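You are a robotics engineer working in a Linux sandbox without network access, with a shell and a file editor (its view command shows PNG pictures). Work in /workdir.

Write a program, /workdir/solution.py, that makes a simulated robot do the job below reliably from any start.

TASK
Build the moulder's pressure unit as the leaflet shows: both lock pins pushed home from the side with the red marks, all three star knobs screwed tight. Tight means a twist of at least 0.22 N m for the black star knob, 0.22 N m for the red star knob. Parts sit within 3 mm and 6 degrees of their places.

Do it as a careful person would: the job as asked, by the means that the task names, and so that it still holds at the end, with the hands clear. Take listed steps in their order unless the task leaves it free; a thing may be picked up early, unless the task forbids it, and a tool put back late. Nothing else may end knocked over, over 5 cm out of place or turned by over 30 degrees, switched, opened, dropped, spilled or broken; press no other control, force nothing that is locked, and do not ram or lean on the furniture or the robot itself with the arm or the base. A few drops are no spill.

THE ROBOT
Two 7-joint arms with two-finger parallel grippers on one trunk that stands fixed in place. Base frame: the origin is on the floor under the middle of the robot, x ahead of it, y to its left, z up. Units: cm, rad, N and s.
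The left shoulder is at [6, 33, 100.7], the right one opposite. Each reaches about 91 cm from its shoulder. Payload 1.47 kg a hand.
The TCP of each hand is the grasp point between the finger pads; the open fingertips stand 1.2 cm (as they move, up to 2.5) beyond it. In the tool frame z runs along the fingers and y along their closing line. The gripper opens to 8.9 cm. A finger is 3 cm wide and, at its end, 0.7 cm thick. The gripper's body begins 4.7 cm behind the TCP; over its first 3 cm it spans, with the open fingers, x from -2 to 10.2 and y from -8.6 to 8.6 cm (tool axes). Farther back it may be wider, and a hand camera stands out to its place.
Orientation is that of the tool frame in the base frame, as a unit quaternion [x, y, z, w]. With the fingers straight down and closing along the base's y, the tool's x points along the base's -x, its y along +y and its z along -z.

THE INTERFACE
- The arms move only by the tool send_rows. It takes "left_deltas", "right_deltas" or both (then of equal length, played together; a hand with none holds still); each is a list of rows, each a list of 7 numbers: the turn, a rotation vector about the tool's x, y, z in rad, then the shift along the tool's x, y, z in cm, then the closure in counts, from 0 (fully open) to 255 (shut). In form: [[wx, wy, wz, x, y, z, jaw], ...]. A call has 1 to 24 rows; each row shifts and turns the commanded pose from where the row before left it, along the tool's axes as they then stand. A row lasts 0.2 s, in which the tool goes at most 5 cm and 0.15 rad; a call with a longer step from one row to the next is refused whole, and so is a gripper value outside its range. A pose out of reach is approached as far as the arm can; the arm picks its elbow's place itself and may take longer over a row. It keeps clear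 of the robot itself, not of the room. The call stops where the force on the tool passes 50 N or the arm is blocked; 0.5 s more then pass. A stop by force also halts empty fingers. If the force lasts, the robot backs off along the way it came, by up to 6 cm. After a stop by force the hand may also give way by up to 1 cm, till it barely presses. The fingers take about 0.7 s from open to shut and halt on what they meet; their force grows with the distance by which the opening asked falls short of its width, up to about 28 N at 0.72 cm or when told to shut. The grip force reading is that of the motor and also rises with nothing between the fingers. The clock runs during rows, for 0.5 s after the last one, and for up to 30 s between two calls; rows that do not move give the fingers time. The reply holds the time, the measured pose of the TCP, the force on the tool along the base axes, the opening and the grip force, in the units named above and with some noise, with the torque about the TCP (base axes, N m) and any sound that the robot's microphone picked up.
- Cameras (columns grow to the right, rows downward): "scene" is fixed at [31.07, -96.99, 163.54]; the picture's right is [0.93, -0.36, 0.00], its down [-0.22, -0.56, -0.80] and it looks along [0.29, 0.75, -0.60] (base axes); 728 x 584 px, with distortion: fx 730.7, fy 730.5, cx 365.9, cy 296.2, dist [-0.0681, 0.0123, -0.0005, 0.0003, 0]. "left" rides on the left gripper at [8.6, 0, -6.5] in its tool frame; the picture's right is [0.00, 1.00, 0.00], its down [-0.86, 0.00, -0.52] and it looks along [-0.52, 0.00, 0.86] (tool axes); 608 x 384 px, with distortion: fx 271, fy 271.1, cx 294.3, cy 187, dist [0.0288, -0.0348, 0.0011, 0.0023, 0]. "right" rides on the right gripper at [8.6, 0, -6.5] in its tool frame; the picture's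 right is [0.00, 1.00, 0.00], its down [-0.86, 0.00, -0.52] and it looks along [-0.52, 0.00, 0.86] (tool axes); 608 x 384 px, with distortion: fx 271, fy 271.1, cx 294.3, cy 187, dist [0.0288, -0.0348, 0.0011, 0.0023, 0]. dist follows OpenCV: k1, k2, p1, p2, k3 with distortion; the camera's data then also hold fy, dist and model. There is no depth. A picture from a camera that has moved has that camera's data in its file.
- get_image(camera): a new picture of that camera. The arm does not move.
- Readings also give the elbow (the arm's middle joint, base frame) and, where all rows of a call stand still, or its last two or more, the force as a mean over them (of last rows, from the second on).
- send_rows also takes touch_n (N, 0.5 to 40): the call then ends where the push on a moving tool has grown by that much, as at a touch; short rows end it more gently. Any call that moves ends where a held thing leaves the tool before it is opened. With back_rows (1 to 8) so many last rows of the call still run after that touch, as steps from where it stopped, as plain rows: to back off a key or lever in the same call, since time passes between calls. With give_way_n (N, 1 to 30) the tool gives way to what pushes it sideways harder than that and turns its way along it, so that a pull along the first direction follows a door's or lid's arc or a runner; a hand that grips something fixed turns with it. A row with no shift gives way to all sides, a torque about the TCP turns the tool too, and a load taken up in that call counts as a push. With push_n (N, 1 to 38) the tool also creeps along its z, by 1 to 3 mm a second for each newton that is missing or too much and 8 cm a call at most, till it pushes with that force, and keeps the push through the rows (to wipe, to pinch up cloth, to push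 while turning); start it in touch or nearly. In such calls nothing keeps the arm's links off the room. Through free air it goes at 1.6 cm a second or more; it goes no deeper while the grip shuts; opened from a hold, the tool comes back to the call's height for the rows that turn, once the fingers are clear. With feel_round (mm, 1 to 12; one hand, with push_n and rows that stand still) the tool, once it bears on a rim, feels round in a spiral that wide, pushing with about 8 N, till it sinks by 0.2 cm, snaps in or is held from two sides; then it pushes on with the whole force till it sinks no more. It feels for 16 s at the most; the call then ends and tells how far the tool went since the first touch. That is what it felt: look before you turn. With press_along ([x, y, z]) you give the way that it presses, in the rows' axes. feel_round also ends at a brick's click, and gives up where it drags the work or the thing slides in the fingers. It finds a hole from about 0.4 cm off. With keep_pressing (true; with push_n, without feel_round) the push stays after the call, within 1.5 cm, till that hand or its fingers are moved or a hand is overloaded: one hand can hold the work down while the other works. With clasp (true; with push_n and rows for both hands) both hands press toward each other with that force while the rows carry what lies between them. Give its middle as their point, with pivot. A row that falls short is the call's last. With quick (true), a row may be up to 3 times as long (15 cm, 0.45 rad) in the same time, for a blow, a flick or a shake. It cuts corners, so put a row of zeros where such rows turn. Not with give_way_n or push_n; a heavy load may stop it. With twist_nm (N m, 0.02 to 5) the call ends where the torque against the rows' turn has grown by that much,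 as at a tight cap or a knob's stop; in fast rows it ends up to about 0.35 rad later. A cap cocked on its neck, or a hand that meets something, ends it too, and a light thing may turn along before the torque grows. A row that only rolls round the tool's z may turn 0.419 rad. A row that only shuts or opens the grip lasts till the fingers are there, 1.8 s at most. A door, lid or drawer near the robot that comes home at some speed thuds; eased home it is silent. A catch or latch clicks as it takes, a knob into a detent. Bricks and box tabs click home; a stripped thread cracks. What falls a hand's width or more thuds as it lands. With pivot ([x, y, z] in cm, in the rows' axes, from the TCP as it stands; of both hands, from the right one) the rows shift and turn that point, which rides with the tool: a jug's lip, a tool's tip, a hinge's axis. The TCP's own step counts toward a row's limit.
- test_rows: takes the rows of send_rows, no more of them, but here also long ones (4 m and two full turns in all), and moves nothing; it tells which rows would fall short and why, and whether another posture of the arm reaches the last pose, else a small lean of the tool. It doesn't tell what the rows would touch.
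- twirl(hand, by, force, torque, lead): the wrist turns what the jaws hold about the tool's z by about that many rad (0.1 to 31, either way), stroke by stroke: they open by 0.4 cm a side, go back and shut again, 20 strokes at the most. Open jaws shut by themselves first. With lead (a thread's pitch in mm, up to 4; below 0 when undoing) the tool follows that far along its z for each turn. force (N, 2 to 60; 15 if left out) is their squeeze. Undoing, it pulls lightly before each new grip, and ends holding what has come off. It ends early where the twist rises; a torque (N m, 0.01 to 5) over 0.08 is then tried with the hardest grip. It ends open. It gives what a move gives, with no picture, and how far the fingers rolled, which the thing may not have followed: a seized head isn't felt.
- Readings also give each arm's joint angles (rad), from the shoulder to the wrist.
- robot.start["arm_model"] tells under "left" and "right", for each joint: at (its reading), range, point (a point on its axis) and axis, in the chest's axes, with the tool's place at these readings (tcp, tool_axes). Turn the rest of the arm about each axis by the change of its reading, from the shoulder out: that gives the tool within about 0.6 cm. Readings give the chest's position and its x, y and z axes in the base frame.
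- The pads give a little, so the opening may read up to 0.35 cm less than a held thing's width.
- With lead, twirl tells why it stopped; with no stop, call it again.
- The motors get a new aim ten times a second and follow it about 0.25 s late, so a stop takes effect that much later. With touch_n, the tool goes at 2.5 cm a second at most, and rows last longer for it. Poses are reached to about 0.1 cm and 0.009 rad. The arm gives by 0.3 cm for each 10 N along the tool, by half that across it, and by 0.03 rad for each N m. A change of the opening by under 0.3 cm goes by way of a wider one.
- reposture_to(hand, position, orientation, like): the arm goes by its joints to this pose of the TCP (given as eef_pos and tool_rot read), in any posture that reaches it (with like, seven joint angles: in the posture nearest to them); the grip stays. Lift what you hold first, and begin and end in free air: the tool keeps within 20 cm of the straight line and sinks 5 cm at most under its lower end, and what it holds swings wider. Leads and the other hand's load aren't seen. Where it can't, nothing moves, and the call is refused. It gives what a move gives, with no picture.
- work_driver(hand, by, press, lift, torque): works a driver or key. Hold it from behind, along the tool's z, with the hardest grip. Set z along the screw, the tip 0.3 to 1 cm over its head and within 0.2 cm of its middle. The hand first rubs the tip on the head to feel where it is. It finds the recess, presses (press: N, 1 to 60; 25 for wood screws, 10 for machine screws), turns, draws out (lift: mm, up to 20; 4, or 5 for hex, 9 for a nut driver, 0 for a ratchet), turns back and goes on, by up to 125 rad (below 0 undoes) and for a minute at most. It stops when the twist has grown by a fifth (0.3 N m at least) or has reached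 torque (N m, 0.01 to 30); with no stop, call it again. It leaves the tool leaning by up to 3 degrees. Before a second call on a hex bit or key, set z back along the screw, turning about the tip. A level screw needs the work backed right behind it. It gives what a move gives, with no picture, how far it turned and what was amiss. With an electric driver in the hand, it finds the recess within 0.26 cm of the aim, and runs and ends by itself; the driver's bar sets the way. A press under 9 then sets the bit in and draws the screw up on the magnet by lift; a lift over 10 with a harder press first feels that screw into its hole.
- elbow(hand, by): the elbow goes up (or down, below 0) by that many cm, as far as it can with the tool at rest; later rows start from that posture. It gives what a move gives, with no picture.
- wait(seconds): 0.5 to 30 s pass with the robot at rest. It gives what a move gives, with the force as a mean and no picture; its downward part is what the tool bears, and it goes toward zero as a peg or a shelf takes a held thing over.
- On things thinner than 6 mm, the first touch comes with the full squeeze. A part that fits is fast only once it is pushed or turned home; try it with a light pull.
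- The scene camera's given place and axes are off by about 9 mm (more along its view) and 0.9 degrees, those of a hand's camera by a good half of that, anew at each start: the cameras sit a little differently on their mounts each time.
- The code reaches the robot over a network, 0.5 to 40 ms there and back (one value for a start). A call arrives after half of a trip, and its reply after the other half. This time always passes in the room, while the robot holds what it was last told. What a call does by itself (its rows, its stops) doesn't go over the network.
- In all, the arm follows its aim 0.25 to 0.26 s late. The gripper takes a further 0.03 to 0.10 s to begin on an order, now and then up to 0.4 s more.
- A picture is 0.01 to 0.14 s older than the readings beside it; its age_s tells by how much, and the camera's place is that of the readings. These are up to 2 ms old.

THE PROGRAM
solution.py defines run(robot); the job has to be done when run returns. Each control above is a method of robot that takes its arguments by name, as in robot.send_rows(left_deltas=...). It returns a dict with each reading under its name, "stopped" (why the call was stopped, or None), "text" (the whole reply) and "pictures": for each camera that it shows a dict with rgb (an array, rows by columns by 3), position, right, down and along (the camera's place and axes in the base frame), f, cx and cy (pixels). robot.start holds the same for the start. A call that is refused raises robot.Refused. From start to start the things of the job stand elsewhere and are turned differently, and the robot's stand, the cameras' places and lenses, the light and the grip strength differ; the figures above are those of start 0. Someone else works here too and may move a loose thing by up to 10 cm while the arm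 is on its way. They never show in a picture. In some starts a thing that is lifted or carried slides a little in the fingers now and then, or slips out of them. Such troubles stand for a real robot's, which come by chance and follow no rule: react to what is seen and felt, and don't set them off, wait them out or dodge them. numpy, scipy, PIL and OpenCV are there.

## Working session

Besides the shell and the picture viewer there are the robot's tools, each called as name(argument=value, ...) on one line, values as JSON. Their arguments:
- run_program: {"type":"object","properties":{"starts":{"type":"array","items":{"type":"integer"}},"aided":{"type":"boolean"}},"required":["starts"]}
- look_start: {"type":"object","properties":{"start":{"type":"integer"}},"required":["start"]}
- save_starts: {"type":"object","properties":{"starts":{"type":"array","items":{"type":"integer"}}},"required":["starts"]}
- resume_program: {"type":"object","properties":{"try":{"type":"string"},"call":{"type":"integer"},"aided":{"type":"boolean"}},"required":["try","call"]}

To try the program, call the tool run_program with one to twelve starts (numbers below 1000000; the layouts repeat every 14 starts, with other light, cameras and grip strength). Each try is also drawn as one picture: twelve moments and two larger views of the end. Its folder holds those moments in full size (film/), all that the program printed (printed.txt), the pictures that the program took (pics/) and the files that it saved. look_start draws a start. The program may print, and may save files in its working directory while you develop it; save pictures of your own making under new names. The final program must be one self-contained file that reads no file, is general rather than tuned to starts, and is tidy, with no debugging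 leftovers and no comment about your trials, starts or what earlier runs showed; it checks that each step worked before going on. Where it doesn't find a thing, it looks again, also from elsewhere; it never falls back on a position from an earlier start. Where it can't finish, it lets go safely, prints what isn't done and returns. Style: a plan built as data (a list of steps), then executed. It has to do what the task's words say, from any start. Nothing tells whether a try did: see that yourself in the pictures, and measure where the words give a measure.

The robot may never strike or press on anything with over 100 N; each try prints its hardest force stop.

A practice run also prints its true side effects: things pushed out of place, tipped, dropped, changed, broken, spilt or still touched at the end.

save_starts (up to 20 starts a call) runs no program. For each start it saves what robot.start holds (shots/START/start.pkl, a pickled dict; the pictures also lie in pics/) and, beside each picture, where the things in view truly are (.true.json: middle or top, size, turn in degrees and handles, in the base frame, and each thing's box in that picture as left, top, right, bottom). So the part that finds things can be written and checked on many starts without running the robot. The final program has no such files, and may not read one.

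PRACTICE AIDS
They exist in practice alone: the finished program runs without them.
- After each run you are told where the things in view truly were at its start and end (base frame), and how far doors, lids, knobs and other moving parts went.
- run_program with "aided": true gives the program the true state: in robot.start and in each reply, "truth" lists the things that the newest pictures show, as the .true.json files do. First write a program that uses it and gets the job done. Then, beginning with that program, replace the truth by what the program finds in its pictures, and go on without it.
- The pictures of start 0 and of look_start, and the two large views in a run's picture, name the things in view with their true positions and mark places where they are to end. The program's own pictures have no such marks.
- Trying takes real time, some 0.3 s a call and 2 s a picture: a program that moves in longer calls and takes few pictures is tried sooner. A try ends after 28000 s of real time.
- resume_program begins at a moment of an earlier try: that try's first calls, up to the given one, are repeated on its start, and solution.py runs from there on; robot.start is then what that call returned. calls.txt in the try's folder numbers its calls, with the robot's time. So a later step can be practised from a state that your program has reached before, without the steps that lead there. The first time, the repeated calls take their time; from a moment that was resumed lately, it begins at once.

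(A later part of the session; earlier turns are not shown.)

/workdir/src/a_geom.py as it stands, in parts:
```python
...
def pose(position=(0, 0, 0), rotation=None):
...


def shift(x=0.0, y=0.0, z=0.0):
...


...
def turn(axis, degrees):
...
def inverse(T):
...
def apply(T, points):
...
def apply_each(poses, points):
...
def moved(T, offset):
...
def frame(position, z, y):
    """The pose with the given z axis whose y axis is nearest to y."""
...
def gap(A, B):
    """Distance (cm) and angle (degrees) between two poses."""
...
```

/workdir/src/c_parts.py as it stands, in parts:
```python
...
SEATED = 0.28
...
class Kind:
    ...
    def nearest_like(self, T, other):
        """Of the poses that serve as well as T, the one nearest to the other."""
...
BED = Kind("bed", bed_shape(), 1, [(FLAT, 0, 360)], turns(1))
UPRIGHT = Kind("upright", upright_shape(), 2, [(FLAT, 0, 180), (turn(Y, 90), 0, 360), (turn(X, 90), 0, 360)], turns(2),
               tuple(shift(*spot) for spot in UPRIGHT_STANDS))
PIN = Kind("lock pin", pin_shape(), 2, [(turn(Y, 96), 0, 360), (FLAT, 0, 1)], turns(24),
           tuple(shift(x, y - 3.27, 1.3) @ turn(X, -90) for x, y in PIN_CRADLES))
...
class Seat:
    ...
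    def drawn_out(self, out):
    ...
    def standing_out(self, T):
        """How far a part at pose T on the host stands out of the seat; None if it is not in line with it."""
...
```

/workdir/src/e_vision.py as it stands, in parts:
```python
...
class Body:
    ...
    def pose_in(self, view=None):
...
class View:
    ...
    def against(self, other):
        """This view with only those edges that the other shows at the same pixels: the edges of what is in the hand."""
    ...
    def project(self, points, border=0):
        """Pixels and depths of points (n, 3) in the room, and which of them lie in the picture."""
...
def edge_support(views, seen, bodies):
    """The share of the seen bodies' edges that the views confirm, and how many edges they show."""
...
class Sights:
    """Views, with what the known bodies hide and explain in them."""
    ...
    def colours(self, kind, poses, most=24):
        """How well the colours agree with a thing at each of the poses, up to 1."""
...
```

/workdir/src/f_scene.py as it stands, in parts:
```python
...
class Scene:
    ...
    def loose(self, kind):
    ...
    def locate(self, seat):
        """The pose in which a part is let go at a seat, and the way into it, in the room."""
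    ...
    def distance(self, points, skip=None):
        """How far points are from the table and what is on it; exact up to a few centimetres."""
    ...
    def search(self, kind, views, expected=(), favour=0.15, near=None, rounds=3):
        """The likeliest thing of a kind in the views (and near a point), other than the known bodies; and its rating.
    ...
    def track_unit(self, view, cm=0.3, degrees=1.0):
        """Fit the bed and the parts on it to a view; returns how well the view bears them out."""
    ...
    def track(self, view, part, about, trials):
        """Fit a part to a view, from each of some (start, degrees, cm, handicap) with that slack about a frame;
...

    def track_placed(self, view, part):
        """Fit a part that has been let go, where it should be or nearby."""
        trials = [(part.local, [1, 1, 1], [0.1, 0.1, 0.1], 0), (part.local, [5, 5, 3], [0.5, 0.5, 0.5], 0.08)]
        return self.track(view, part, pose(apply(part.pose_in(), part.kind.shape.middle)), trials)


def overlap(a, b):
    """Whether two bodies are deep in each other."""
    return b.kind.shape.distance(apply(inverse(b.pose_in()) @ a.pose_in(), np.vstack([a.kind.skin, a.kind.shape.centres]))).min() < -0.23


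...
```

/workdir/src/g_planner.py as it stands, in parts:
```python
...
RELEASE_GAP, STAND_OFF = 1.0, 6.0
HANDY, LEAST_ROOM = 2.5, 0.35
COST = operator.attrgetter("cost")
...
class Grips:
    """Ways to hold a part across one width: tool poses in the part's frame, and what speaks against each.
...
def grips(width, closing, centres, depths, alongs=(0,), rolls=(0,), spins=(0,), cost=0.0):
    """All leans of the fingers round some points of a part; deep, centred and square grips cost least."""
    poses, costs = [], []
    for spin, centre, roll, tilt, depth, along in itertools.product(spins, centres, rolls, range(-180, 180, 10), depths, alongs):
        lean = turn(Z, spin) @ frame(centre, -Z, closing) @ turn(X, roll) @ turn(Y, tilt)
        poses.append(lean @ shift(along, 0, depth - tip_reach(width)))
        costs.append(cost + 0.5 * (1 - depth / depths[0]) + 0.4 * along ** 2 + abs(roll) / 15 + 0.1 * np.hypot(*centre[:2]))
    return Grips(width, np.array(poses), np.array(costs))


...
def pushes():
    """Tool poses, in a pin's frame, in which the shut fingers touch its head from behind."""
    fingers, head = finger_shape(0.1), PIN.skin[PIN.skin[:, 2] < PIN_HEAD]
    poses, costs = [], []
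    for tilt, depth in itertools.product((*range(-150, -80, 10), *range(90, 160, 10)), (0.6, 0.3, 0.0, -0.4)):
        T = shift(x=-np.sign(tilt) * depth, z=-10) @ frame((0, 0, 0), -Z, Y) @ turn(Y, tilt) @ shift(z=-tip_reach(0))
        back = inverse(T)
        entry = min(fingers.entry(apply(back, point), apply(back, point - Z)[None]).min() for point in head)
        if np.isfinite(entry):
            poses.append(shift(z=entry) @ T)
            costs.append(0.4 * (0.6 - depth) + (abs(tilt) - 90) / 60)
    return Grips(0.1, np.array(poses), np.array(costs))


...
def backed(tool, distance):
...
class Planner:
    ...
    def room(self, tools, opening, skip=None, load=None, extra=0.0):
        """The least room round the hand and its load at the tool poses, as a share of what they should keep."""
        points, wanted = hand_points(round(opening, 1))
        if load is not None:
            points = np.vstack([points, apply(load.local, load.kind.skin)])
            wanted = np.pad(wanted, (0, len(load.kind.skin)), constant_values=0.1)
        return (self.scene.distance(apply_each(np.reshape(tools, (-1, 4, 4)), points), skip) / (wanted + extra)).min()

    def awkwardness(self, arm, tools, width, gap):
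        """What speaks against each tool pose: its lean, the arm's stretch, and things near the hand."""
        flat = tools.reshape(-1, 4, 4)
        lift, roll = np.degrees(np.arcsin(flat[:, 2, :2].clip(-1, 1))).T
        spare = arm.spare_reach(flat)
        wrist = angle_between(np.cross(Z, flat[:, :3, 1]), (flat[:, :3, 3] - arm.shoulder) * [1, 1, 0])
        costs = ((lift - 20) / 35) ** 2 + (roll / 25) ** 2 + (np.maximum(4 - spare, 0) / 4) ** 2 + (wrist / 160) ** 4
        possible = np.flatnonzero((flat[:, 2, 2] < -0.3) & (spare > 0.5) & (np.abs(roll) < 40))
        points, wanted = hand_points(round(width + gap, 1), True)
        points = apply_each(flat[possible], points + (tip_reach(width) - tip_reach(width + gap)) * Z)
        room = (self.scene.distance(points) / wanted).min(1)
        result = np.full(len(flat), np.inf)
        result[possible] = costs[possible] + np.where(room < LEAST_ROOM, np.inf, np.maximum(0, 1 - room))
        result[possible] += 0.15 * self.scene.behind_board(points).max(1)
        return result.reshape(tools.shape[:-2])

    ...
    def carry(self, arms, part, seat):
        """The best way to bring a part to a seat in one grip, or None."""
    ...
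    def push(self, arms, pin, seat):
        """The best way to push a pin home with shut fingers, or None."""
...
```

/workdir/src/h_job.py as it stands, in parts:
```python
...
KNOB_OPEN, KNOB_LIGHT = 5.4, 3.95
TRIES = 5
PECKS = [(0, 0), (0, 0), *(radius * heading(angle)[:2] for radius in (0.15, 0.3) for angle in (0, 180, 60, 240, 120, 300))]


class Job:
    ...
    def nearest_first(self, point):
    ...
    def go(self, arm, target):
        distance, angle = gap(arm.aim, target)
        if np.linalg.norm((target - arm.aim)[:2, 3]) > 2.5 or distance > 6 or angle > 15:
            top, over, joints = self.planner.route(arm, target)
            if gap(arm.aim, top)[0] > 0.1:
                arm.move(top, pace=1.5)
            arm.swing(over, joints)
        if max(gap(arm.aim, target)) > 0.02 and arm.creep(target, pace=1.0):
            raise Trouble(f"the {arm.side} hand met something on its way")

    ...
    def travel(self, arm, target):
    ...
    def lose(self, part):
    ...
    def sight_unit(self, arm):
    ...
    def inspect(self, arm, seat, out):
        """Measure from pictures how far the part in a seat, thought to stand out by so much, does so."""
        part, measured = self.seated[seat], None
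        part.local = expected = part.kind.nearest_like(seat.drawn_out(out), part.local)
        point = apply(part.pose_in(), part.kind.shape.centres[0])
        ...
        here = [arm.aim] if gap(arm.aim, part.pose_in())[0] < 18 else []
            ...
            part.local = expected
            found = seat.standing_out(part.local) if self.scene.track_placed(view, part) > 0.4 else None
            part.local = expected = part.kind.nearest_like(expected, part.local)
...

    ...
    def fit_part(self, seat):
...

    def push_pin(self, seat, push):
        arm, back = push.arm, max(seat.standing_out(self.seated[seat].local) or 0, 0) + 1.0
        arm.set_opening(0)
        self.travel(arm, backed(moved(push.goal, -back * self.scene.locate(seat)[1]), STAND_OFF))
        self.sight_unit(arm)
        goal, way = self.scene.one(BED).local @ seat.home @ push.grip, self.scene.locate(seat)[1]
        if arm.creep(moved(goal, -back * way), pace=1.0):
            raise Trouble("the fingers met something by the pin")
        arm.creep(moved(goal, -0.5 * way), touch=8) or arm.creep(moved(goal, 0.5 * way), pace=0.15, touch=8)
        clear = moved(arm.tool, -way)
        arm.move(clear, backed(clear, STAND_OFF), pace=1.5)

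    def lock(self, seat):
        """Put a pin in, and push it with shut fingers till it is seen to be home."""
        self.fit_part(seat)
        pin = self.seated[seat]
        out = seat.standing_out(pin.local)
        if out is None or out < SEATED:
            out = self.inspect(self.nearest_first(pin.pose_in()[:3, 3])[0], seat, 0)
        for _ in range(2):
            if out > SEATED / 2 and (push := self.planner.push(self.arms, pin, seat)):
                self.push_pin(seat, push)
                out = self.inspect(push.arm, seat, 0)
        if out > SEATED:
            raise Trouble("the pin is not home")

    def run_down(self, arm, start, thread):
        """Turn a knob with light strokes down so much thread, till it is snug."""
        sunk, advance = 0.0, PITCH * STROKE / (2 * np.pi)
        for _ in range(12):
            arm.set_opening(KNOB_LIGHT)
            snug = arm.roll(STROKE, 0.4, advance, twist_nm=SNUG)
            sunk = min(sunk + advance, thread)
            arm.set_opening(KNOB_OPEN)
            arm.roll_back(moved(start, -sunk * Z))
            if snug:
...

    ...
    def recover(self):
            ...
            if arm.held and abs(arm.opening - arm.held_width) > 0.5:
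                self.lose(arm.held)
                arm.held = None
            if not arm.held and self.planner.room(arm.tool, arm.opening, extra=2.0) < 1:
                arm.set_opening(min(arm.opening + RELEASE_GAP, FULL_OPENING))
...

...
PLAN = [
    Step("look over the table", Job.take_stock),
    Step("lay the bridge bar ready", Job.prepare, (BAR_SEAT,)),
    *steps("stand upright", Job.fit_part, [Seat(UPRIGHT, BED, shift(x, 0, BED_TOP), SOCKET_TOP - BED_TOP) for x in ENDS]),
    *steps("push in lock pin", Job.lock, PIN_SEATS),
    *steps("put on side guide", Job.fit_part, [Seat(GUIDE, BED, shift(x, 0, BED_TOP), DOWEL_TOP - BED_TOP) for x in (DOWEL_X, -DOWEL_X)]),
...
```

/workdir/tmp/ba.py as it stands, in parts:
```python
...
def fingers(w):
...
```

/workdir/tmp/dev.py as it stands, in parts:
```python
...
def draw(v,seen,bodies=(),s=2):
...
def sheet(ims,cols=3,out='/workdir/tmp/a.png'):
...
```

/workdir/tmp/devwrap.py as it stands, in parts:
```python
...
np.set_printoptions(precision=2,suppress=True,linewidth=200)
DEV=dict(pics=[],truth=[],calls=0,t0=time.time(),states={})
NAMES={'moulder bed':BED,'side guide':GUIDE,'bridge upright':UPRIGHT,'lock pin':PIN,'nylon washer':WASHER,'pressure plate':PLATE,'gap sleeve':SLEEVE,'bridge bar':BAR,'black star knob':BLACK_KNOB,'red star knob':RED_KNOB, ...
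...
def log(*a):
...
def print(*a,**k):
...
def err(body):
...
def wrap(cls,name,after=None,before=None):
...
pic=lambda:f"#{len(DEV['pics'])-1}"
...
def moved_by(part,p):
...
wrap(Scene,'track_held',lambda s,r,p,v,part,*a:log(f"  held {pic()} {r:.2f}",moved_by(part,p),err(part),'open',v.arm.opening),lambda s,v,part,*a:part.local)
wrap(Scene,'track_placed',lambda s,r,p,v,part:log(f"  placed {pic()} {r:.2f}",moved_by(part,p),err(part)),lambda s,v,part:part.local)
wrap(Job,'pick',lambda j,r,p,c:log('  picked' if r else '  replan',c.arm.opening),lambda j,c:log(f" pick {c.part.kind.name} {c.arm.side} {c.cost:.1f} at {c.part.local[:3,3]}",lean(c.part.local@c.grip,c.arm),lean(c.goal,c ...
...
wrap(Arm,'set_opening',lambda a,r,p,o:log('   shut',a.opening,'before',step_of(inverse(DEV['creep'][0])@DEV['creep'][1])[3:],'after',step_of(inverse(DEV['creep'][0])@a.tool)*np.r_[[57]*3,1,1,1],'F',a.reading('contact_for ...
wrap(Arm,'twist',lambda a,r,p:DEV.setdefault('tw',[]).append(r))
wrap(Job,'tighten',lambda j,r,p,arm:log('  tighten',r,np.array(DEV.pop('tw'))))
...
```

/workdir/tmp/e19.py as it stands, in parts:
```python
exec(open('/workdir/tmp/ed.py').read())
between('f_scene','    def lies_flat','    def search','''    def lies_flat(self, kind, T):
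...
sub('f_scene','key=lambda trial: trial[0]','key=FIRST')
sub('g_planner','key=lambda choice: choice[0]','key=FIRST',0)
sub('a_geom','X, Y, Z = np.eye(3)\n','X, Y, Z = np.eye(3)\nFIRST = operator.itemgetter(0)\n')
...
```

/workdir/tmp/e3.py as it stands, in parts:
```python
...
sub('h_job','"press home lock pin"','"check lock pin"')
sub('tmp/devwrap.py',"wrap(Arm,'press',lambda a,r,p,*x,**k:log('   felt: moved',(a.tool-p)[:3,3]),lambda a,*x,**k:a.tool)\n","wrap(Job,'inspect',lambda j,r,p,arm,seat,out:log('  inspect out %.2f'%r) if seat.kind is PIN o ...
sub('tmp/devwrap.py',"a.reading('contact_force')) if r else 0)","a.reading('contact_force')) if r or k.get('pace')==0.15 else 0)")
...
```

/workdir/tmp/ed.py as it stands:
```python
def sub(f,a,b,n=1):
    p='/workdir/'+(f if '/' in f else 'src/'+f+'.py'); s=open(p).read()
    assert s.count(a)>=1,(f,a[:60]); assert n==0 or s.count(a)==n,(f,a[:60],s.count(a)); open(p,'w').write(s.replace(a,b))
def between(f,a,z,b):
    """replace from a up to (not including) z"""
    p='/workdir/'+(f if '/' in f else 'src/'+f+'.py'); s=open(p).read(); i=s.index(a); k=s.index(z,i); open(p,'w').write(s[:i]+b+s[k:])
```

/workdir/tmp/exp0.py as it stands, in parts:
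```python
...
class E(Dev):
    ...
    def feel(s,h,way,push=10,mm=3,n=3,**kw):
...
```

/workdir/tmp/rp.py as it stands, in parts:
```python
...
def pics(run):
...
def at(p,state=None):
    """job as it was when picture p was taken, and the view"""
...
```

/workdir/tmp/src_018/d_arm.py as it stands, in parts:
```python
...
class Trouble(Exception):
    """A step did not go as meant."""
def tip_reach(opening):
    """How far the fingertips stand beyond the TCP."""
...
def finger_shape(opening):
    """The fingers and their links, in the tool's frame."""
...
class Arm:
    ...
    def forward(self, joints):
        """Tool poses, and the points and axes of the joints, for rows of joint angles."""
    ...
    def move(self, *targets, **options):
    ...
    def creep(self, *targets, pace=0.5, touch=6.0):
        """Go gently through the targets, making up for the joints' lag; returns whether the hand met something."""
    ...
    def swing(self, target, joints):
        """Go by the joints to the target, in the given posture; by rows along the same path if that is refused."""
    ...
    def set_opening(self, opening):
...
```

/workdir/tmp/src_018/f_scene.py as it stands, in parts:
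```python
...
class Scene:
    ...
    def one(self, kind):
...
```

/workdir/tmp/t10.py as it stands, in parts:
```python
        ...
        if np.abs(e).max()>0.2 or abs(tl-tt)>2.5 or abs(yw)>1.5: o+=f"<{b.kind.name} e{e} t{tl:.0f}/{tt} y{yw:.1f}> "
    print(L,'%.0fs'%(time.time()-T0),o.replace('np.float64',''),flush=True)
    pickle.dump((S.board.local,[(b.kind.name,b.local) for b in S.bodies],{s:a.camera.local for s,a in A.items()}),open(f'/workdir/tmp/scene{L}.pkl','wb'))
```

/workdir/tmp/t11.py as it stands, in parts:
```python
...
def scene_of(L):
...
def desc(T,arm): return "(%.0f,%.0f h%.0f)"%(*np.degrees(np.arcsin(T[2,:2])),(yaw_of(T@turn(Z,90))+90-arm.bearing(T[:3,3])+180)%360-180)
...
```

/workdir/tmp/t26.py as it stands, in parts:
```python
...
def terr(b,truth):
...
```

```bash
cd /workdir; export OMP_NUM_THREADS=1 OPENBLAS_NUM_THREADS=1; cat > tmp/t31.py <<'E'
exec(open('/workdir/tmp/t11.py').read().split('def cdesc')[0])
def cd(c): return f"{c.arm.side[0]}{c.cost:.1f}{desc(c.goal,c.arm)} x{(inverse(c.grip))[0,3]:.1f}" if c else 'NONE'
for L in eval(sys.argv[1]):
    A,S=scene_of(L); P=Planner(S); AR=list(A.values()); o=f"L{L} "
    for st in PLAN[2:4]:
        seat=st.arguments[0]; b=S.loose(UPRIGHT)[0]; b.parent=S.one(BED); b.local=seat.home
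    for st in PLAN[4:6]:
        seat=st.arguments[0]
        for short in (1.7,0.9,0.7,0.5):
            seat.short=short
            c=min(filter(None,(P.carry(AR,p,seat) for p in S.loose(PIN))),key=COST,default=None); o+=f"{short}:{cd(c)} "
        b=S.loose(PIN)[0]; b.parent=S.one(BED); b.local=seat.home; o+=' | '
    print(o,flush=True)
E
(python tmp/t31.py 'range(0,7)' > tmp/o1.txt 2>&1 &  python tmp/t31.py 'range(7,14)' > tmp/o2.txt 2>&1; wait); cat tmp/o1.txt tmp/o2.txt | cut -c1-330; grep -n "def desc" -A3 tmp/t11.py
```

```text
L0 1.7:l2.7(0,-0 h7) x-0.1 0.9:l2.9(0,-0 h7) x-0.1 0.7:l3.0(0,-0 h7) x-0.5 0.5:l3.1(0,-0 h7) x-0.5  | 1.7:r2.8(-0,-15 h-32) x0.6 0.9:r3.1(-0,-15 h-32) x-0.1 0.7:r3.3(-0,-15 h-32) x-0.5 0.5:r3.4(-0,-15 h-32) x-0.5  | 
L1 1.7:r1.5(30,0 h-27) x-1.2 0.9:r3.2(60,0 h-27) x-1.0 0.7:r3.5(60,0 h-27) x-1.0 0.5:r4.0(0,-0 h154) x-0.5  | 1.7:r1.6(30,0 h-41) x-1.2 0.9:r3.2(60,0 h-41) x-1.0 0.7:r3.6(60,0 h-41) x-1.0 0.5:r4.2(-0,15 h140) x-0.5  | 
L2 1.7:r1.5(30,0 h-1) x-1.2 0.9:r3.2(60,0 h-1) x-1.0 0.7:r3.5(60,0 h-1) x-1.0 0.5:r4.7(0,-0 h179) x-0.5  | 1.7:r1.5(30,0 h-17) x-1.2 0.9:r3.2(60,0 h-17) x-1.0 0.7:r3.5(60,0 h-17) x-1.0 0.5:r4.5(0,-0 h163) x-0.5  | 
L3 1.7:l2.2(40,0 h-67) x-1.2 0.9:r2.8(0,-0 h49) x-0.1 0.7:r3.0(0,-0 h49) x-0.5 0.5:r3.1(0,-0 h49) x-0.5  | 1.7:l4.3(50,0 h-73) x-1.5 0.9:l5.3(60,0 h-73) x-1.4 0.7:l5.7(60,0 h-73) x-1.4 0.5:l7.8(70,0 h-73) x-1.3  | 
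L4 1.7:r1.6(30,0 h-31) x-1.2 0.9:r3.4(0,-0 h149) x-0.1 0.7:r3.5(0,-0 h149) x-0.5 0.5:r3.7(0,-0 h149) x-0.5  | 1.7:r1.6(30,0 h-46) x-1.2 0.9:r3.3(0,-0 h135) x-0.1 0.7:r3.4(0,-0 h134) x-0.5 0.5:r3.6(0,-0 h135) x-0.5  | 
L5 1.7:l3.1(-0,-15 h-65) x-0.1 0.9:l3.3(-0,-15 h-65) x-0.5 0.7:l3.3(-0,-15 h-65) x-0.5 0.5:l3.5(-0,-15 h-65) x-0.5  | 1.7:r1.6(30,0 h58) x-1.2 0.9:r3.2(0,-0 h-122) x-0.1 0.7:r3.3(0,-0 h-122) x-0.5 0.5:r3.5(0,-0 h-122) x-0.5  | 
L6 1.7:r1.6(30,0 h-44) x-1.2 0.9:r3.1(0,-0 h136) x-0.1 0.7:r3.3(0,-0 h136) x-0.5 0.5:r3.4(0,-0 h136) x-0.5  | 1.7:l1.6(30,0 h-2) x-1.2 0.9:l3.3(60,0 h-2) x-1.0 0.7:l3.7(60,0 h-2) x-1.0 0.5:l4.8(0,-0 h178) x-0.5  | 
L7 1.7:r1.5(30,0 h-25) x-1.2 0.9:r3.2(60,0 h-25) x-1.0 0.7:r3.6(60,0 h-25) x-1.0 0.5:r4.0(0,-0 h155) x-0.5  | 1.7:r1.6(30,0 h-40) x-1.2 0.9:r3.2(60,0 h-40) x-1.0 0.7:r3.6(60,0 h-40) x-1.0 0.5:r4.2(-0,15 h141) x-0.5  | 
L8 1.7:r1.5(30,0 h-31) x-1.2 0.9:r3.3(60,0 h-31) x-1.0 0.7:r3.5(0,-0 h150) x-0.5 0.5:r3.7(0,-0 h150) x-0.5  | 1.7:r1.6(30,0 h-44) x-1.2 0.9:r3.3(60,0 h-44) x-1.0 0.7:r3.6(60,0 h-44) x-1.0 0.5:r4.6(-0,15 h137) x-0.5  | 
L9 1.7:r1.5(30,0 h-31) x-1.2 0.9:r3.3(60,0 h-31) x-1.0 0.7:r3.5(0,-0 h150) x-0.5 0.5:r3.7(0,-0 h150) x-0.5  | 1.7:r1.6(30,0 h-44) x-1.2 0.9:r3.3(60,0 h-44) x-1.0 0.7:r3.7(60,0 h-44) x-1.0 0.5:r4.9(70,0 h-44) x-0.9  | 
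L10 1.7:r1.6(30,0 h-31) x-1.2 0.9:r3.3(0,-0 h149) x-0.1 0.7:l3.4(-10,-0 h-153) x-0.1 0.5:r3.6(0,-0 h149) x-0.5  | 1.7:l1.6(30,0 h10) x-1.2 0.9:l4.3(60,0 h10) x-1.4 0.7:l4.4(0,-0 h-170) x-0.5 0.5:l4.5(0,-0 h-170) x-0.5  | 
L11 1.7:l1.6(30,0 h-67) x-1.2 0.9:r2.6(0,-0 h48) x-0.1 0.7:r2.8(0,-0 h48) x-0.5 0.5:r2.9(0,-0 h48) x-0.5  | 1.7:l2.2(40,0 h-73) x-1.2 0.9:l3.4(60,0 h-73) x-1.0 0.7:l3.7(60,0 h-73) x-1.0 0.5:l5.0(70,0 h-73) x-0.9  | 
L12 1.7:r1.6(30,0 h-30) x-1.2 0.9:r3.3(60,0 h-30) x-1.0 0.7:r3.6(0,-0 h150) x-0.5 0.5:r3.7(0,-0 h150) x-0.5  | 1.7:r1.8(40,0 h-43) x-1.2 0.9:r3.3(60,0 h-43) x-1.0 0.7:r3.6(60,0 h-43) x-1.0 0.5:r4.9(70,0 h-43) x-0.9  | 
L13 1.7:r1.5(30,0 h-27) x-1.2 0.9:r3.2(60,0 h-27) x-1.0 0.7:r3.5(60,0 h-27) x-1.0 0.5:r4.0(0,-0 h154) x-0.5  | 1.7:r1.5(30,0 h-41) x-1.2 0.9:r3.2(60,0 h-41) x-1.0 0.7:r3.5(60,0 h-41) x-1.0 0.5:r5.6(70,0 h-41) x-1.3  | 
6:def desc(T,arm): return "(%.0f,%.0f h%.0f)"%(*np.degrees(np.arcsin(T[2,:2])),(yaw_of(T@turn(Z,90))+90-arm.bearing(T[:3,3])+180)%360-180)
7-def cdesc(c): 
8-    x=''
9-    if c.part.kind is BAR:
```

```bash
cd /workdir; for r in 018_start38 018_start36; do echo $r; sed -n '/== 4 /,/== 6 /p' runs/$r/log.txt | cut -c1-170 | grep -v "unit #"; done; ls runs | tail -30
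```

```text
018_start38
[108 162s] == 4 push in lock pin 1 real 228
[108 162s]  pick lock pin right 1.5 at [ 58.25 -21.93  76.36] (10,-0 h-13) (10,-15 h-31)
[114 176s]   search lock pin #26 0.85 (array([ 58.3 , -21.92,  76.36]), 'err[ 0.05 -0.01  0.03] t91/90')
[117 181s]    shut 1.38 before [-0.09  0.   -0.06] after [-0.32  0.05  0.41 -0.11 -0.02 -0.07] F [-2.5 -1.6  1.2]
[117 181s]   picked 1.38
[126 194s]   held #28 0.83 d[-0.13 -0.05  0.16] r[ 0.2  1.3 -0.9] err[-0.11  0.06 -0.12] t88/91 open 1.38
[132 201s]   held #30 0.81 d[-0. -0. -0.] r[ 0.   0.1 -0.3] err[-0.13  0.1  -0.16] t90/90 open 1.38
[134 205s]   press_in True off [ 0.07  0.05 -0.04] F [ 0.4 -0.2  0. ] M [-0.02 -0.01 -0.01]
[138 208s]   placed #31 0.80 d[-0.05  0.2  -0.08] r[ 0.  -0.  -0.2] err[ 0.05  0.05 -0.  ] t90/95
[138 208s]   inspect out 1.50
[146 224s]    touch 8 short [-0.56  0.06 -0.02] F [-1.  -1.1 -0.7]
[149 226s]   placed #33 0.00 d[0. 0. 0.] r[0. 0. 0.] err[ 0.01 -0.05  0.14] t90/90
[152 230s]   placed #34 0.72 d[-0.05 -0.08  0.05] r[ 3.4 -0.  -0.9] err[-0.04  0.04  0.13] t87/90
[152 230s]   inspect out 0.08
[152 230s] == 5 push in lock pin 2 real 313
[152 230s]  pick lock pin left 1.5 at [ 58.22 -16.99  76.35] (29,-0 h44) (30,0 h10)
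[158 241s]   search lock pin #35 0.86 (array([ 58.24, -16.99,  76.37]), 'err[-0.01 -0.04  0.04] t90/90')
[161 246s]    shut 1.4 before [-0.02  0.02  0.01] after [-0.23 -0.08 -0.1  -0.04  0.    0.05] F [-0.4  0.3  0.4]
[161 246s]   picked 1.4
[170 263s]   held #37 0.72 d[-0.04 -0.02 -0.06] r[ 0.5  3.8 -0.8] err[-0.1  -0.    0.02] t86/91 open 1.4
[176 270s]   held #39 0.73 d[-0.2  -0.    0.19] r[ 0.   0.2 -0.1] err[-0.18 -0.04 -0.21] t90/87 open 1.4
[178 274s]   press_in True off [-0.09 -0.04 -0.04] F [-0.8  0.5 -1.8] M [0.02 0.02 0.  ]
[182 278s]   placed #40 0.84 d[ 0.02  0.04 -0.22] r[-3.   0.  -0.1] err[-0.03  0.03 -0.19] t93/94
[182 278s]   inspect out 1.65
[189 289s]    touch 8 short [-0.26 -0.01  0.13] F [-0.2  0.6  2. ]
[192 292s]   placed #42 0.48 d[-0.01  0.18  0.04] r[-0.3  0.  -0. ] err[ 1.18 -0.    0.08] t90/94
[192 292s]   inspect out -0.18
[192 292s] == 6 put on side guide 1 real 381
018_start36
[100 170s] == 4 push in lock pin 1 real 243
[100 170s]  pick lock pin right 1.5 at [ 57.71 -27.59  76.33] (29,-0 h-6) (30,0 h-31)
[107 184s]   search lock pin #24 0.94 (array([ 57.74, -27.59,  76.35]), 'err[-0.01  0.    0.01] t91/90')
[110 189s]    shut 1.41 before [-0.01 -0.27 -0.09] after [-0.23 -0.2   0.14  0.06 -0.13 -0.08] F [-0.4 -1.3 -0.2]
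[110 189s]   picked 1.41
[119 200s]   held #26 0.75 d[-0.17  0.01  0.15] r[-0.   1.6  0. ] err[-0.09  0.03 -0.19] t88/91 open 1.36
[125 207s]   held #28 0.77 d[ 0.    0.01 -0.01] r[ 0.   0.2 -0. ] err[-0.06 -0.05 -0.14] t89/89 open 1.36
[127 211s]   press_in True off [-0.13  0.08 -0.08] F [-0.8 -0.9 -0.5] M [-0.02  0.01  0.02]
[131 215s]   placed #29 0.68 d[ 0.01 -0.01 -0.01] r[ 0.2 -0.  -0.1] err[ 0.06 -0.01 -0.01] t90/95
[131 215s]   inspect out 1.71
[139 231s]    touch 8 short [-0.62  0.09 -0.09] F [-1.   0.7 -1.3]
[142 234s]   placed #31 0.90 d[ 0.04 -0.01 -0.01] r[0.  0.  0.2] err[ 0.05 -0.03  0.  ] t90/90
[142 234s]   inspect out 0.01
[142 234s] == 5 push in lock pin 2 real 316
[142 234s]  pick lock pin right 1.6 at [ 57.74 -22.56  76.36] (30,-0 h-13) (30,0 h-44)
[148 244s]   search lock pin #32 0.89 (array([ 57.76, -22.56,  76.37]), 'err[ 0.01 -0.    0.05] t90/90')
[151 249s]    shut 1.42 before [0.11 0.03 0.03] after [-0.06 -0.04  0.31  0.03  0.01 -0.02] F [-0.4 -0.7  0.1]
[151 249s]   picked 1.42
[160 264s]   held #34 0.74 d[-0.    0.03 -0.  ] r[-0.1  0.1  0.1] err[ 0.05 -0.07  0.06] t90/90 open 1.42
[162 268s]   press_in True off [-0.02 -0.06  0.1 ] F [ 0.5 -0.4 -0.3] M [ 0.01 -0.02  0.03]
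[166 272s]   placed #35 0.79 d[ 0.07  0.   -0.  ] r[0.1 0.  0. ] err[-0.02 -0.04  0.07] t90/94
[166 272s]   inspect out 1.70
[173 286s]    touch 8 short [-0.32 -0.05  0.11] F [ 0.1 -0.2  1.2]
[176 289s]   placed #37 0.58 d[-0.    0.2   0.03] r[ 0.2 -0.  -0. ] err[ 1.19 -0.04  0.1 ] t90/94
[176 289s]   inspect out -0.20
[176 289s] == 6 put on side guide 1 real 372
014_start18
014_start19
014_start20
014_start23
014_start24
014_start25
014_start26
014_start27
015_start0
015_start1
015_start2
015_start5
016_start0
016_start1
016_start10
016_start2
016_start5
016_start7
017_start29
017_start30
017_start31
017_start34
017_start36
017_start38
018_start29
018_start30
018_start31
018_start34
018_start36
018_start38
```

```bash
cd /workdir; export OMP_NUM_THREADS=1 OPENBLAS_NUM_THREADS=1; cat > tmp/e20.py <<'E'
exec(open('/workdir/tmp/ed.py').read())
between('g_planner','    fingers, head = finger_shape(0.1)','    return Grips(0.1','''    poses, costs = [], []
    for spin, lean, low in itertools.product((0, 90, 180, 270), range(0, 61, 5), (0.35, 0.15, -0.05)):
        edge = shift(x=-low) @ frame((0, 0, 0), -X, Y) @ turn(Y, lean)
        poses.append(edge @ shift(-0.8 if spin % 180 else -1.5, 0, -tip_reach(0)) @ turn(Z, spin))
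        costs.append(2 * (0.35 - low) + abs(lean - 15) / 40)
''')
sub('g_planner','''touch its head from behind."""''','''touch its head from behind with their foremost edge.
    They touch it low, lest they ride over it and tip it."""''')
E
python tmp/e20.py; cat > tmp/t31.py <<'E'
exec(open('/workdir/tmp/t11.py').read().split('def cdesc')[0])
def cd(c):
    if not c: return 'NONE'
    i=np.abs((PIN.alike@c.grips.poses[:,None])-c.grip).sum((2,3)).min(1).argmin()
    return f"{c.arm.side[0]}{c.cost:.1f}{desc(c.goal,c.arm)}s{i//39*90},l{i%39//3*5},{i%3}"
T=pushes().poses[3*4]; print(T.round(2), np.abs(finger_shape(0.1).distance(apply(inverse(T),np.array([[-.35,0,0]])))))
for L in eval(sys.argv[1]):
    A,S=scene_of(L); P=Planner(S); AR=list(A.values()); o=f"L{L} "; pins=[]
    for st in PLAN[2:16]:
        seat=st.arguments[0]; b=S.loose(seat.kind)[0]; b.parent=S.one(seat.host); b.local=seat.home
        if seat.kind is PIN: pins.append((b,seat)); o+=cd(P.push(AR,b,seat))+' '
    o+=' | '+' '.join(cd(P.push(AR,b,seat)) for b,seat in pins)
    print(o,flush=True)
E
(python tmp/t31.py 'range(0,7)' > tmp/o1.txt 2>&1 &  python tmp/t31.py 'range(7,14)' > tmp/o2.txt 2>&1; wait); cat tmp/o1.txt; tail -7 tmp/o2.txt | cut -c1-330
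```

```text
[[ 0.34  0.   -0.94  1.42]
 [ 0.    1.    0.    0.  ]
 [ 0.94  0.    0.34 -2.24]
 [ 0.    0.    0.    1.  ]] [0.05]
L0 l0.9(-0,-0 h7)s180,l0,0 r1.1(-0,-15 h-32)s180,l0,0  | NONE r3.4(-9,-30 h-31)s180,l10,1
L1 l1.4(-5,-0 h-145)s180,l5,0 r1.5(-10,-0 h139)s180,l10,0  | l2.1(-10,-0 h-145)s180,l10,0 r2.1(-10,-0 h139)s180,l10,0
L2 l1.2(-5,-0 h-123)s180,l5,0 l1.3(-5,-0 h-134)s180,l5,0  | l1.8(-10,-0 h-123)s180,l10,0 l1.9(-10,-0 h-134)s180,l10,0
L3 r0.8(-5,-0 h49)s180,l5,0 l1.3(-5,15 h107)s180,l5,0  | l1.7(-10,-0 h113)s180,l10,0 l2.1(-10,15 h107)s180,l10,0
L4 l1.4(-5,-0 h-142)s180,l5,0 r1.3(-5,-0 h134)s180,l5,0  | l2.1(-10,-0 h-142)s180,l10,0 r1.9(-10,-0 h134)s180,l10,0
L5 l1.1(-0,-15 h-65)s180,l0,0 l0.8(-5,-0 h-56)s180,l5,0  | l2.1(-10,-15 h-65)s180,l10,0 l1.5(-10,-0 h-56)s180,l10,0
L6 r1.3(-5,-0 h136)s180,l5,0 l1.8(30,13 h82)s270,l15,2  | r2.0(-10,-0 h136)s180,l10,0 l3.0(-10,-0 h178)s180,l10,0
L7 l1.4(-5,-0 h-143)s180,l5,0 r1.5(-10,-0 h140)s180,l10,0  | l2.1(-10,-0 h-143)s180,l10,0 r2.0(-10,-0 h140)s180,l10,0
L8 l1.5(-5,-0 h-148)s180,l5,0 r1.7(30,13 h39)s270,l15,2  | l2.2(-10,-0 h-148)s180,l10,0 r2.5(-10,15 h136)s180,l10,0
L9 l1.5(-5,-0 h-149)s180,l5,0 r1.7(30,13 h39)s270,l15,2  | l2.2(-10,-0 h-148)s180,l10,0 r2.5(-10,15 h136)s180,l10,0
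L10 r1.5(-5,-0 h149)s180,l5,0 r1.7(30,13 h40)s270,l15,2  | r2.2(-10,-0 h149)s180,l10,0 l2.7(-10,-0 h-170)s180,l10,0
L11 r0.8(-5,-0 h47)s180,l5,0 l1.3(-5,15 h107)s180,l5,0  | l1.7(-10,-0 h113)s180,l10,0 l1.9(-10,-0 h107)s180,l10,0
L12 r1.5(-5,-0 h150)s180,l5,0 r1.7(30,13 h40)s270,l15,2  | r2.2(-10,-0 h150)s180,l10,0 l2.7(-10,-0 h-169)s180,l10,0
L13 l1.4(-5,-0 h-145)s180,l5,0 r1.5(-10,-0 h139)s180,l10,0  | l2.1(-10,-0 h-145)s180,l10,0 r2.1(-10,-0 h139)s180,l10,0
```

```bash
cd /workdir; export OMP_NUM_THREADS=1 OPENBLAS_NUM_THREADS=1; cat > tmp/e21.py <<'E'
exec(open('/workdir/tmp/ed.py').read())
# pins
between('h_job','    def push_pin','    def run_down','''    def push_pin(self, seat, push):
        """Push a pin with shut fingers; returns how far it then stands out by feel. A pin's head sags, so that its
        tip may catch on the far wall: the fingers rise as they push."""
        arm, out = push.arm, max(seat.standing_out(self.seated[seat].local) or 0, 0)
        arm.set_opening(0)
        self.travel(arm, backed(moved(push.goal, -(out + 1) * self.scene.locate(seat)[1]), STAND_OFF))
        self.sight_unit(arm)
        goal, way = self.scene.one(BED).local @ seat.home @ push.grip, self.scene.locate(seat)[1]
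        if arm.creep(moved(goal, -(out + 1) * way), pace=1.0):
            raise Trouble("the fingers met something by the pin")
        for aside in (0, 0.25, -0.25, 0):
            low, high = moved(goal, -(out + 0.3) * way - 0.2 * Z), moved(goal, (0.8 - out) * way + 0.2 * Z + aside * np.cross(way, Z))
            if not arm.creep(low, high, pace=0.15, touch=8) and out > 0.3:
                arm.creep(moved(goal, 0.5 * way), pace=0.15, touch=8)
            out = (goal - arm.tool)[:3, 3] @ way
            arm.move(moved(arm.tool, -0.6 * way))
            if out < 0.35:
                break
        arm.move(backed(arm.aim, STAND_OFF), pace=1.5)
        return max(out - 0.1, 0)

    def lock(self, seat):
        """Put a pin in, and push it with shut fingers till it is seen to be home."""
        self.fit_part(seat)
        pin = self.seated[seat]
        out = seat.standing_out(pin.local)
        if out is None or out < SEATED:
            out = self.inspect(self.nearest_first(pin.pose_in()[:3, 3])[0], seat, 0)
        for _ in range(2):
            if out > SEATED / 2 and (push := self.planner.push(self.arms, pin, seat)):
                out = self.inspect(push.arm, seat, self.push_pin(seat, push))
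        if out > SEATED:
            raise Trouble("the pin is not home")

''')
between('f_scene','    def track_placed','def overlap','''    def track_placed(self, view, part, seat):
        """Fit a part that has been let go: where it should be, nearby, or anywhere on the way into its seat."""
        trials = [(part.local, [1, 1, 1], [0.1, 0.1, 0.1], 0), (part.local, [5, 5, 3], [0.5, 0.5, 0.5], 0.08)]
        trials += [(part.kind.nearest_like(seat.drawn_out(out), part.local), [3, 3, 2], [0.2, 0.2, 0.2], 0.1)
                   for out in np.arange(0, seat.depth, 0.5)]
        return self.track(view, part, pose(apply(part.pose_in(), part.kind.shape.middle)), trials)


''')
sub('h_job','self.scene.track_placed(view, part)','self.scene.track_placed(view, part, seat)')
sub('tmp/devwrap.py',"lambda s,r,p,v,part:log(f\"  placed {pic()} {r:.2f}\",moved_by(part,p),err(part)),lambda s,v,part:part.local","lambda s,r,p,v,part,seat:log(f\"  placed {pic()} {r:.2f}\",moved_by(part,p),err(part)),lambda s,v,part,seat:part.local")
sub('tmp/devwrap.py',"wrap(Arm,'twist'","wrap(Job,'push_pin',lambda j,r,p,seat,push:log('  pushed, felt out %.2f'%r,push.arm.side,lean(push.goal,push.arm)))\nwrap(Arm,'swing',lambda a,r,p,*t:log('   swing %.0f cm %.1f s'%(gap(p[0],a.tool)[0],a.link.readings['time_s']-p[1])) if a.held and DEV.get('swings') else 0,lambda a,*t:(a.tool,a.link.readings['time_s']))\nwrap(Arm,'twist'")
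# ground-friendly room
sub('g_planner','''        return (self.scene.distance(apply_each(np.reshape(tools, (-1, 4, 4)), points), skip) / (wanted + extra)).min()''',
'''        return (self.scene.distance(apply_each(np.reshape(tools, (-1, 4, 4)), points) + GRAZE * Z, skip) / (wanted + extra)).min()''')
sub('g_planner','room = (self.scene.distance(points) / wanted).min(1)','room = (self.scene.distance(points + GRAZE * Z) / wanted).min(1)')
sub('g_planner','HANDY, LEAST_ROOM = 2.5, 0.35','HANDY, LEAST_ROOM, GRAZE = 2.5, 0.35, 0.1')
# gentle carry
sub('h_job','''            arm.swing(over, joints)
''','''            stages = int(gap(arm.aim, over)[0] / CARRY_STAGE) + 1 if arm.held else 1
            for posture in np.linspace(arm.joints, joints, stages + 1)[1:-1]:
                arm.swing(arm.forward(posture)[0][0], posture)
            arm.swing(over, joints)
''')
sub('h_job','TRIES = 5\n','TRIES = 5\nCARRY_STAGE = 10.0\n')
sub('h_job','''                self.lose(arm.held)
                arm.held = None
''','''                print(f"The {arm.held.kind.name} has left the fingers.")
                self.lose(arm.held)
                arm.held = None
''')
sub('tmp/devwrap.py',"DEV=dict(pics=[]","DEV=dict(swings=1,pics=[]")
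E
python tmp/e21.py; cat > tmp/t32.py <<'E'
exec(open('/workdir/tmp/t26.py').read().split("if __name__")[0])
import re
for run in sys.argv[1:]:
    P=pics(run); L=open(f'/workdir/runs/{run}/log.txt').read().splitlines(); t0=time.time(); n=0
    for b in L:
        if '== ' in b: st=PLAN[int(b.split('== ')[1].split()[0])]
        m=re.search(r'placed #(\d+) ([\d.]+)',b)
        if m:
            seat=st.arguments[0]; p=P[int(m[1])]; j,v=at(p); S=j.scene
            if seat not in j.seated: continue
            part=j.seated[seat]; e=part.local; S.track_unit(v); part.local=e
            r=S.track_placed(v,part,seat); n+=1
            er=against(part,p['truth'])[0]
            if np.abs(er).max()>0.2 or abs(r-float(m[2]))>0.05: print('  ',run,seat.kind.name,m[1],'old',m[2],'new %.2f'%r,terr(part,p['truth']),re.search(r'err\[.*?\]',b)[0] if 'err' in b else '',seat.standing_out(part.local))
    print(run,n,'%.0fs'%(time.time()-t0),flush=True)
E
(python tmp/t32.py 018_start31 018_start38 016_start7 > tmp/o1.txt 2>&1 &  python tmp/t32.py 018_start29 018_start36 016_start5 > tmp/o2.txt 2>&1; wait); cat tmp/o1.txt tmp/o2.txt | sed 's/np.float64//g' | cut -c1-230
```

```text
   018_start31 lock pin 88 old 0.79 new 0.79 err[ 0.   -0.03  0.24] t86/90 err[ 0.   -0.03  0.24] 0.027619020992780463
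018_start31 22 24s
   018_start38 upright 24 old 0.76 new 0.76 err[-0.12 -0.03 -0.49] t0/0 err[-0.12 -0.03 -0.49] -0.5343518381147876
   018_start38 lock pin 33 old 0.00 new 0.68 err[-0.62  0.01  0.05] t89/90 err[ 0.01 -0.05  0.14] 0.6348773825513252
   018_start38 lock pin 42 old 0.48 new 0.82 err[ 0.04  0.03 -0.04] t86/94 err[ 1.18 -0.    0.08] 0.9549326211644105
   018_start38 side guide 50 old 0.83 new 0.83 err[0.08 0.07 0.31] t4/0 err[0.08 0.07 0.31] 0.32761065646548815
   018_start38 lock pin 98 old 0.82 new 0.82 err[ 1.21 -0.    0.05] t90/94 err[ 1.21 -0.    0.05] -0.1819787052832651
018_start38 24 24s
   016_start7 pressure plate 45 old 0.95 new 0.95 err[-0.24 -0.11 -0.3 ] t5/0 err[-0.24 -0.11 -0.3 ] None
   016_start7 pressure plate 46 old 0.80 new 0.80 err[-0.26 -0.11 -0.38] t1/0 err[-0.26 -0.11 -0.38] None
   016_start7 gap sleeve 50 old 0.70 new 0.77 err[-0.08  0.07  0.02] t5/0 err[-0.11  0.05  0.08] 5.27905771490676
016_start7 21 17s
   018_start29 upright 25 old 0.80 new 0.80 err[0.1  0.   0.48] t2/0 err[0.1  0.   0.48] 0.417793950457958
018_start29 22 24s
   018_start36 lock pin 37 old 0.58 new 0.82 err[-0.02 -0.03  0.06] t88/94 err[ 1.19 -0.04  0.1 ] 1.0071154083502094
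   018_start36 side guide 49 old 0.81 new 0.81 err[0.09 0.03 0.21] t3/0 err[0.09 0.03 0.21] 0.22376777052630592
   018_start36 gap sleeve 57 old 0.97 new 0.97 err[-0.21 -0.15 -0.37] t7/0 err[-0.21 -0.15 -0.37] None
   018_start36 washer 70 old 0.95 new 0.95 err[0.08 0.03 0.21] t4/0 err[0.07 0.03 0.21] 0.2275260212669361
018_start36 13 10s
016_start5 19 17s
```

```bash
cd /workdir; export OMP_NUM_THREADS=1 OPENBLAS_NUM_THREADS=1; cat > tmp/t33.py <<'E'
exec(open('/workdir/tmp/t26.py').read().split("if __name__")[0])
P=pics('018_start38'); ims=[]
for n,k in ((98,5),(33,4)):
    seat=PLAN[k].arguments[0]; p=P[n]; j,v=at(p); S=j.scene; part=j.seated[seat]; e=part.local; S.track_unit(v); part.local=e
    r=S.track_placed(v,part,seat); u=v.project(part.pose_in()[None,:3,3])[0][0]
    S.bodies.remove(part); si=Sights([v],S.bodies); S.bodies.append(part)
    crop=lambda im:cv2.getRectSubPix(im,(500,400),tuple(map(float,u*5)))
    ims+=[crop(draw(v,[],S.bodies,5)),crop(draw(v,[part],S.bodies,5))]; print(r,edge_support([v],[part],S.bodies),si.colours(PIN,part.pose_in()[None]))
    for out in np.arange(0,1.6,.25):
        part.local=seat.drawn_out(out); r=S.track(v,part,pose(part.pose_in()[:3,3]),[(part.local,[3,3,2],[.1]*3,0)]); print(out,'%.2f'%r,edge_support([v],[part],S.bodies)[1].round(),si.colours(PIN,part.pose_in()[None]),seat.standing_out(part.local))
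sheet(ims,2)
E
python tmp/t33.py
```

```text
0.8163262290400218 (np.float64(0.8163262290400218), np.float64(26.0)) [0.]
0.0 0.80 26.0 [0.] -0.18516849803428137
0.25 0.30 28.0 [0.] -0.06727047229780547
0.5 0.35 43.0 [0.67] 0.49771137343700467
0.75 0.79 44.0 [1.] 1.023186017187332
1.0 0.81 44.0 [1.] 1.0421308952688393
1.25 0.81 43.0 [1.] 1.0663530162726498
1.5 0.74 43.0 [1.] 1.104444206784295
0.6822202470166616 (np.float64(0.6822202470166616), np.float64(14.0)) [0.]Traceback (most recent call last):
  File "/workdir/tmp/t33.py", line 10, in <module>
    part.local=seat.drawn_out(out); r=S.track(v,part,pose(part.pose_in()[:3,3]),[(part.local,[3,3,2],[.1]*3,0)]); print(out,'%.2f'%r,edge_support([v],[part],S.bodies)[1].round(),si.colours(PIN,part.pose_in()[None]),seat.standing_out(part.local))
                                                                                                                                     ^^^^^^^^^^^^^^^^^^^^^^^^^^^^^^^^^^^^^^^^^^
AttributeError: 'float' object has no attribute 'round'
```

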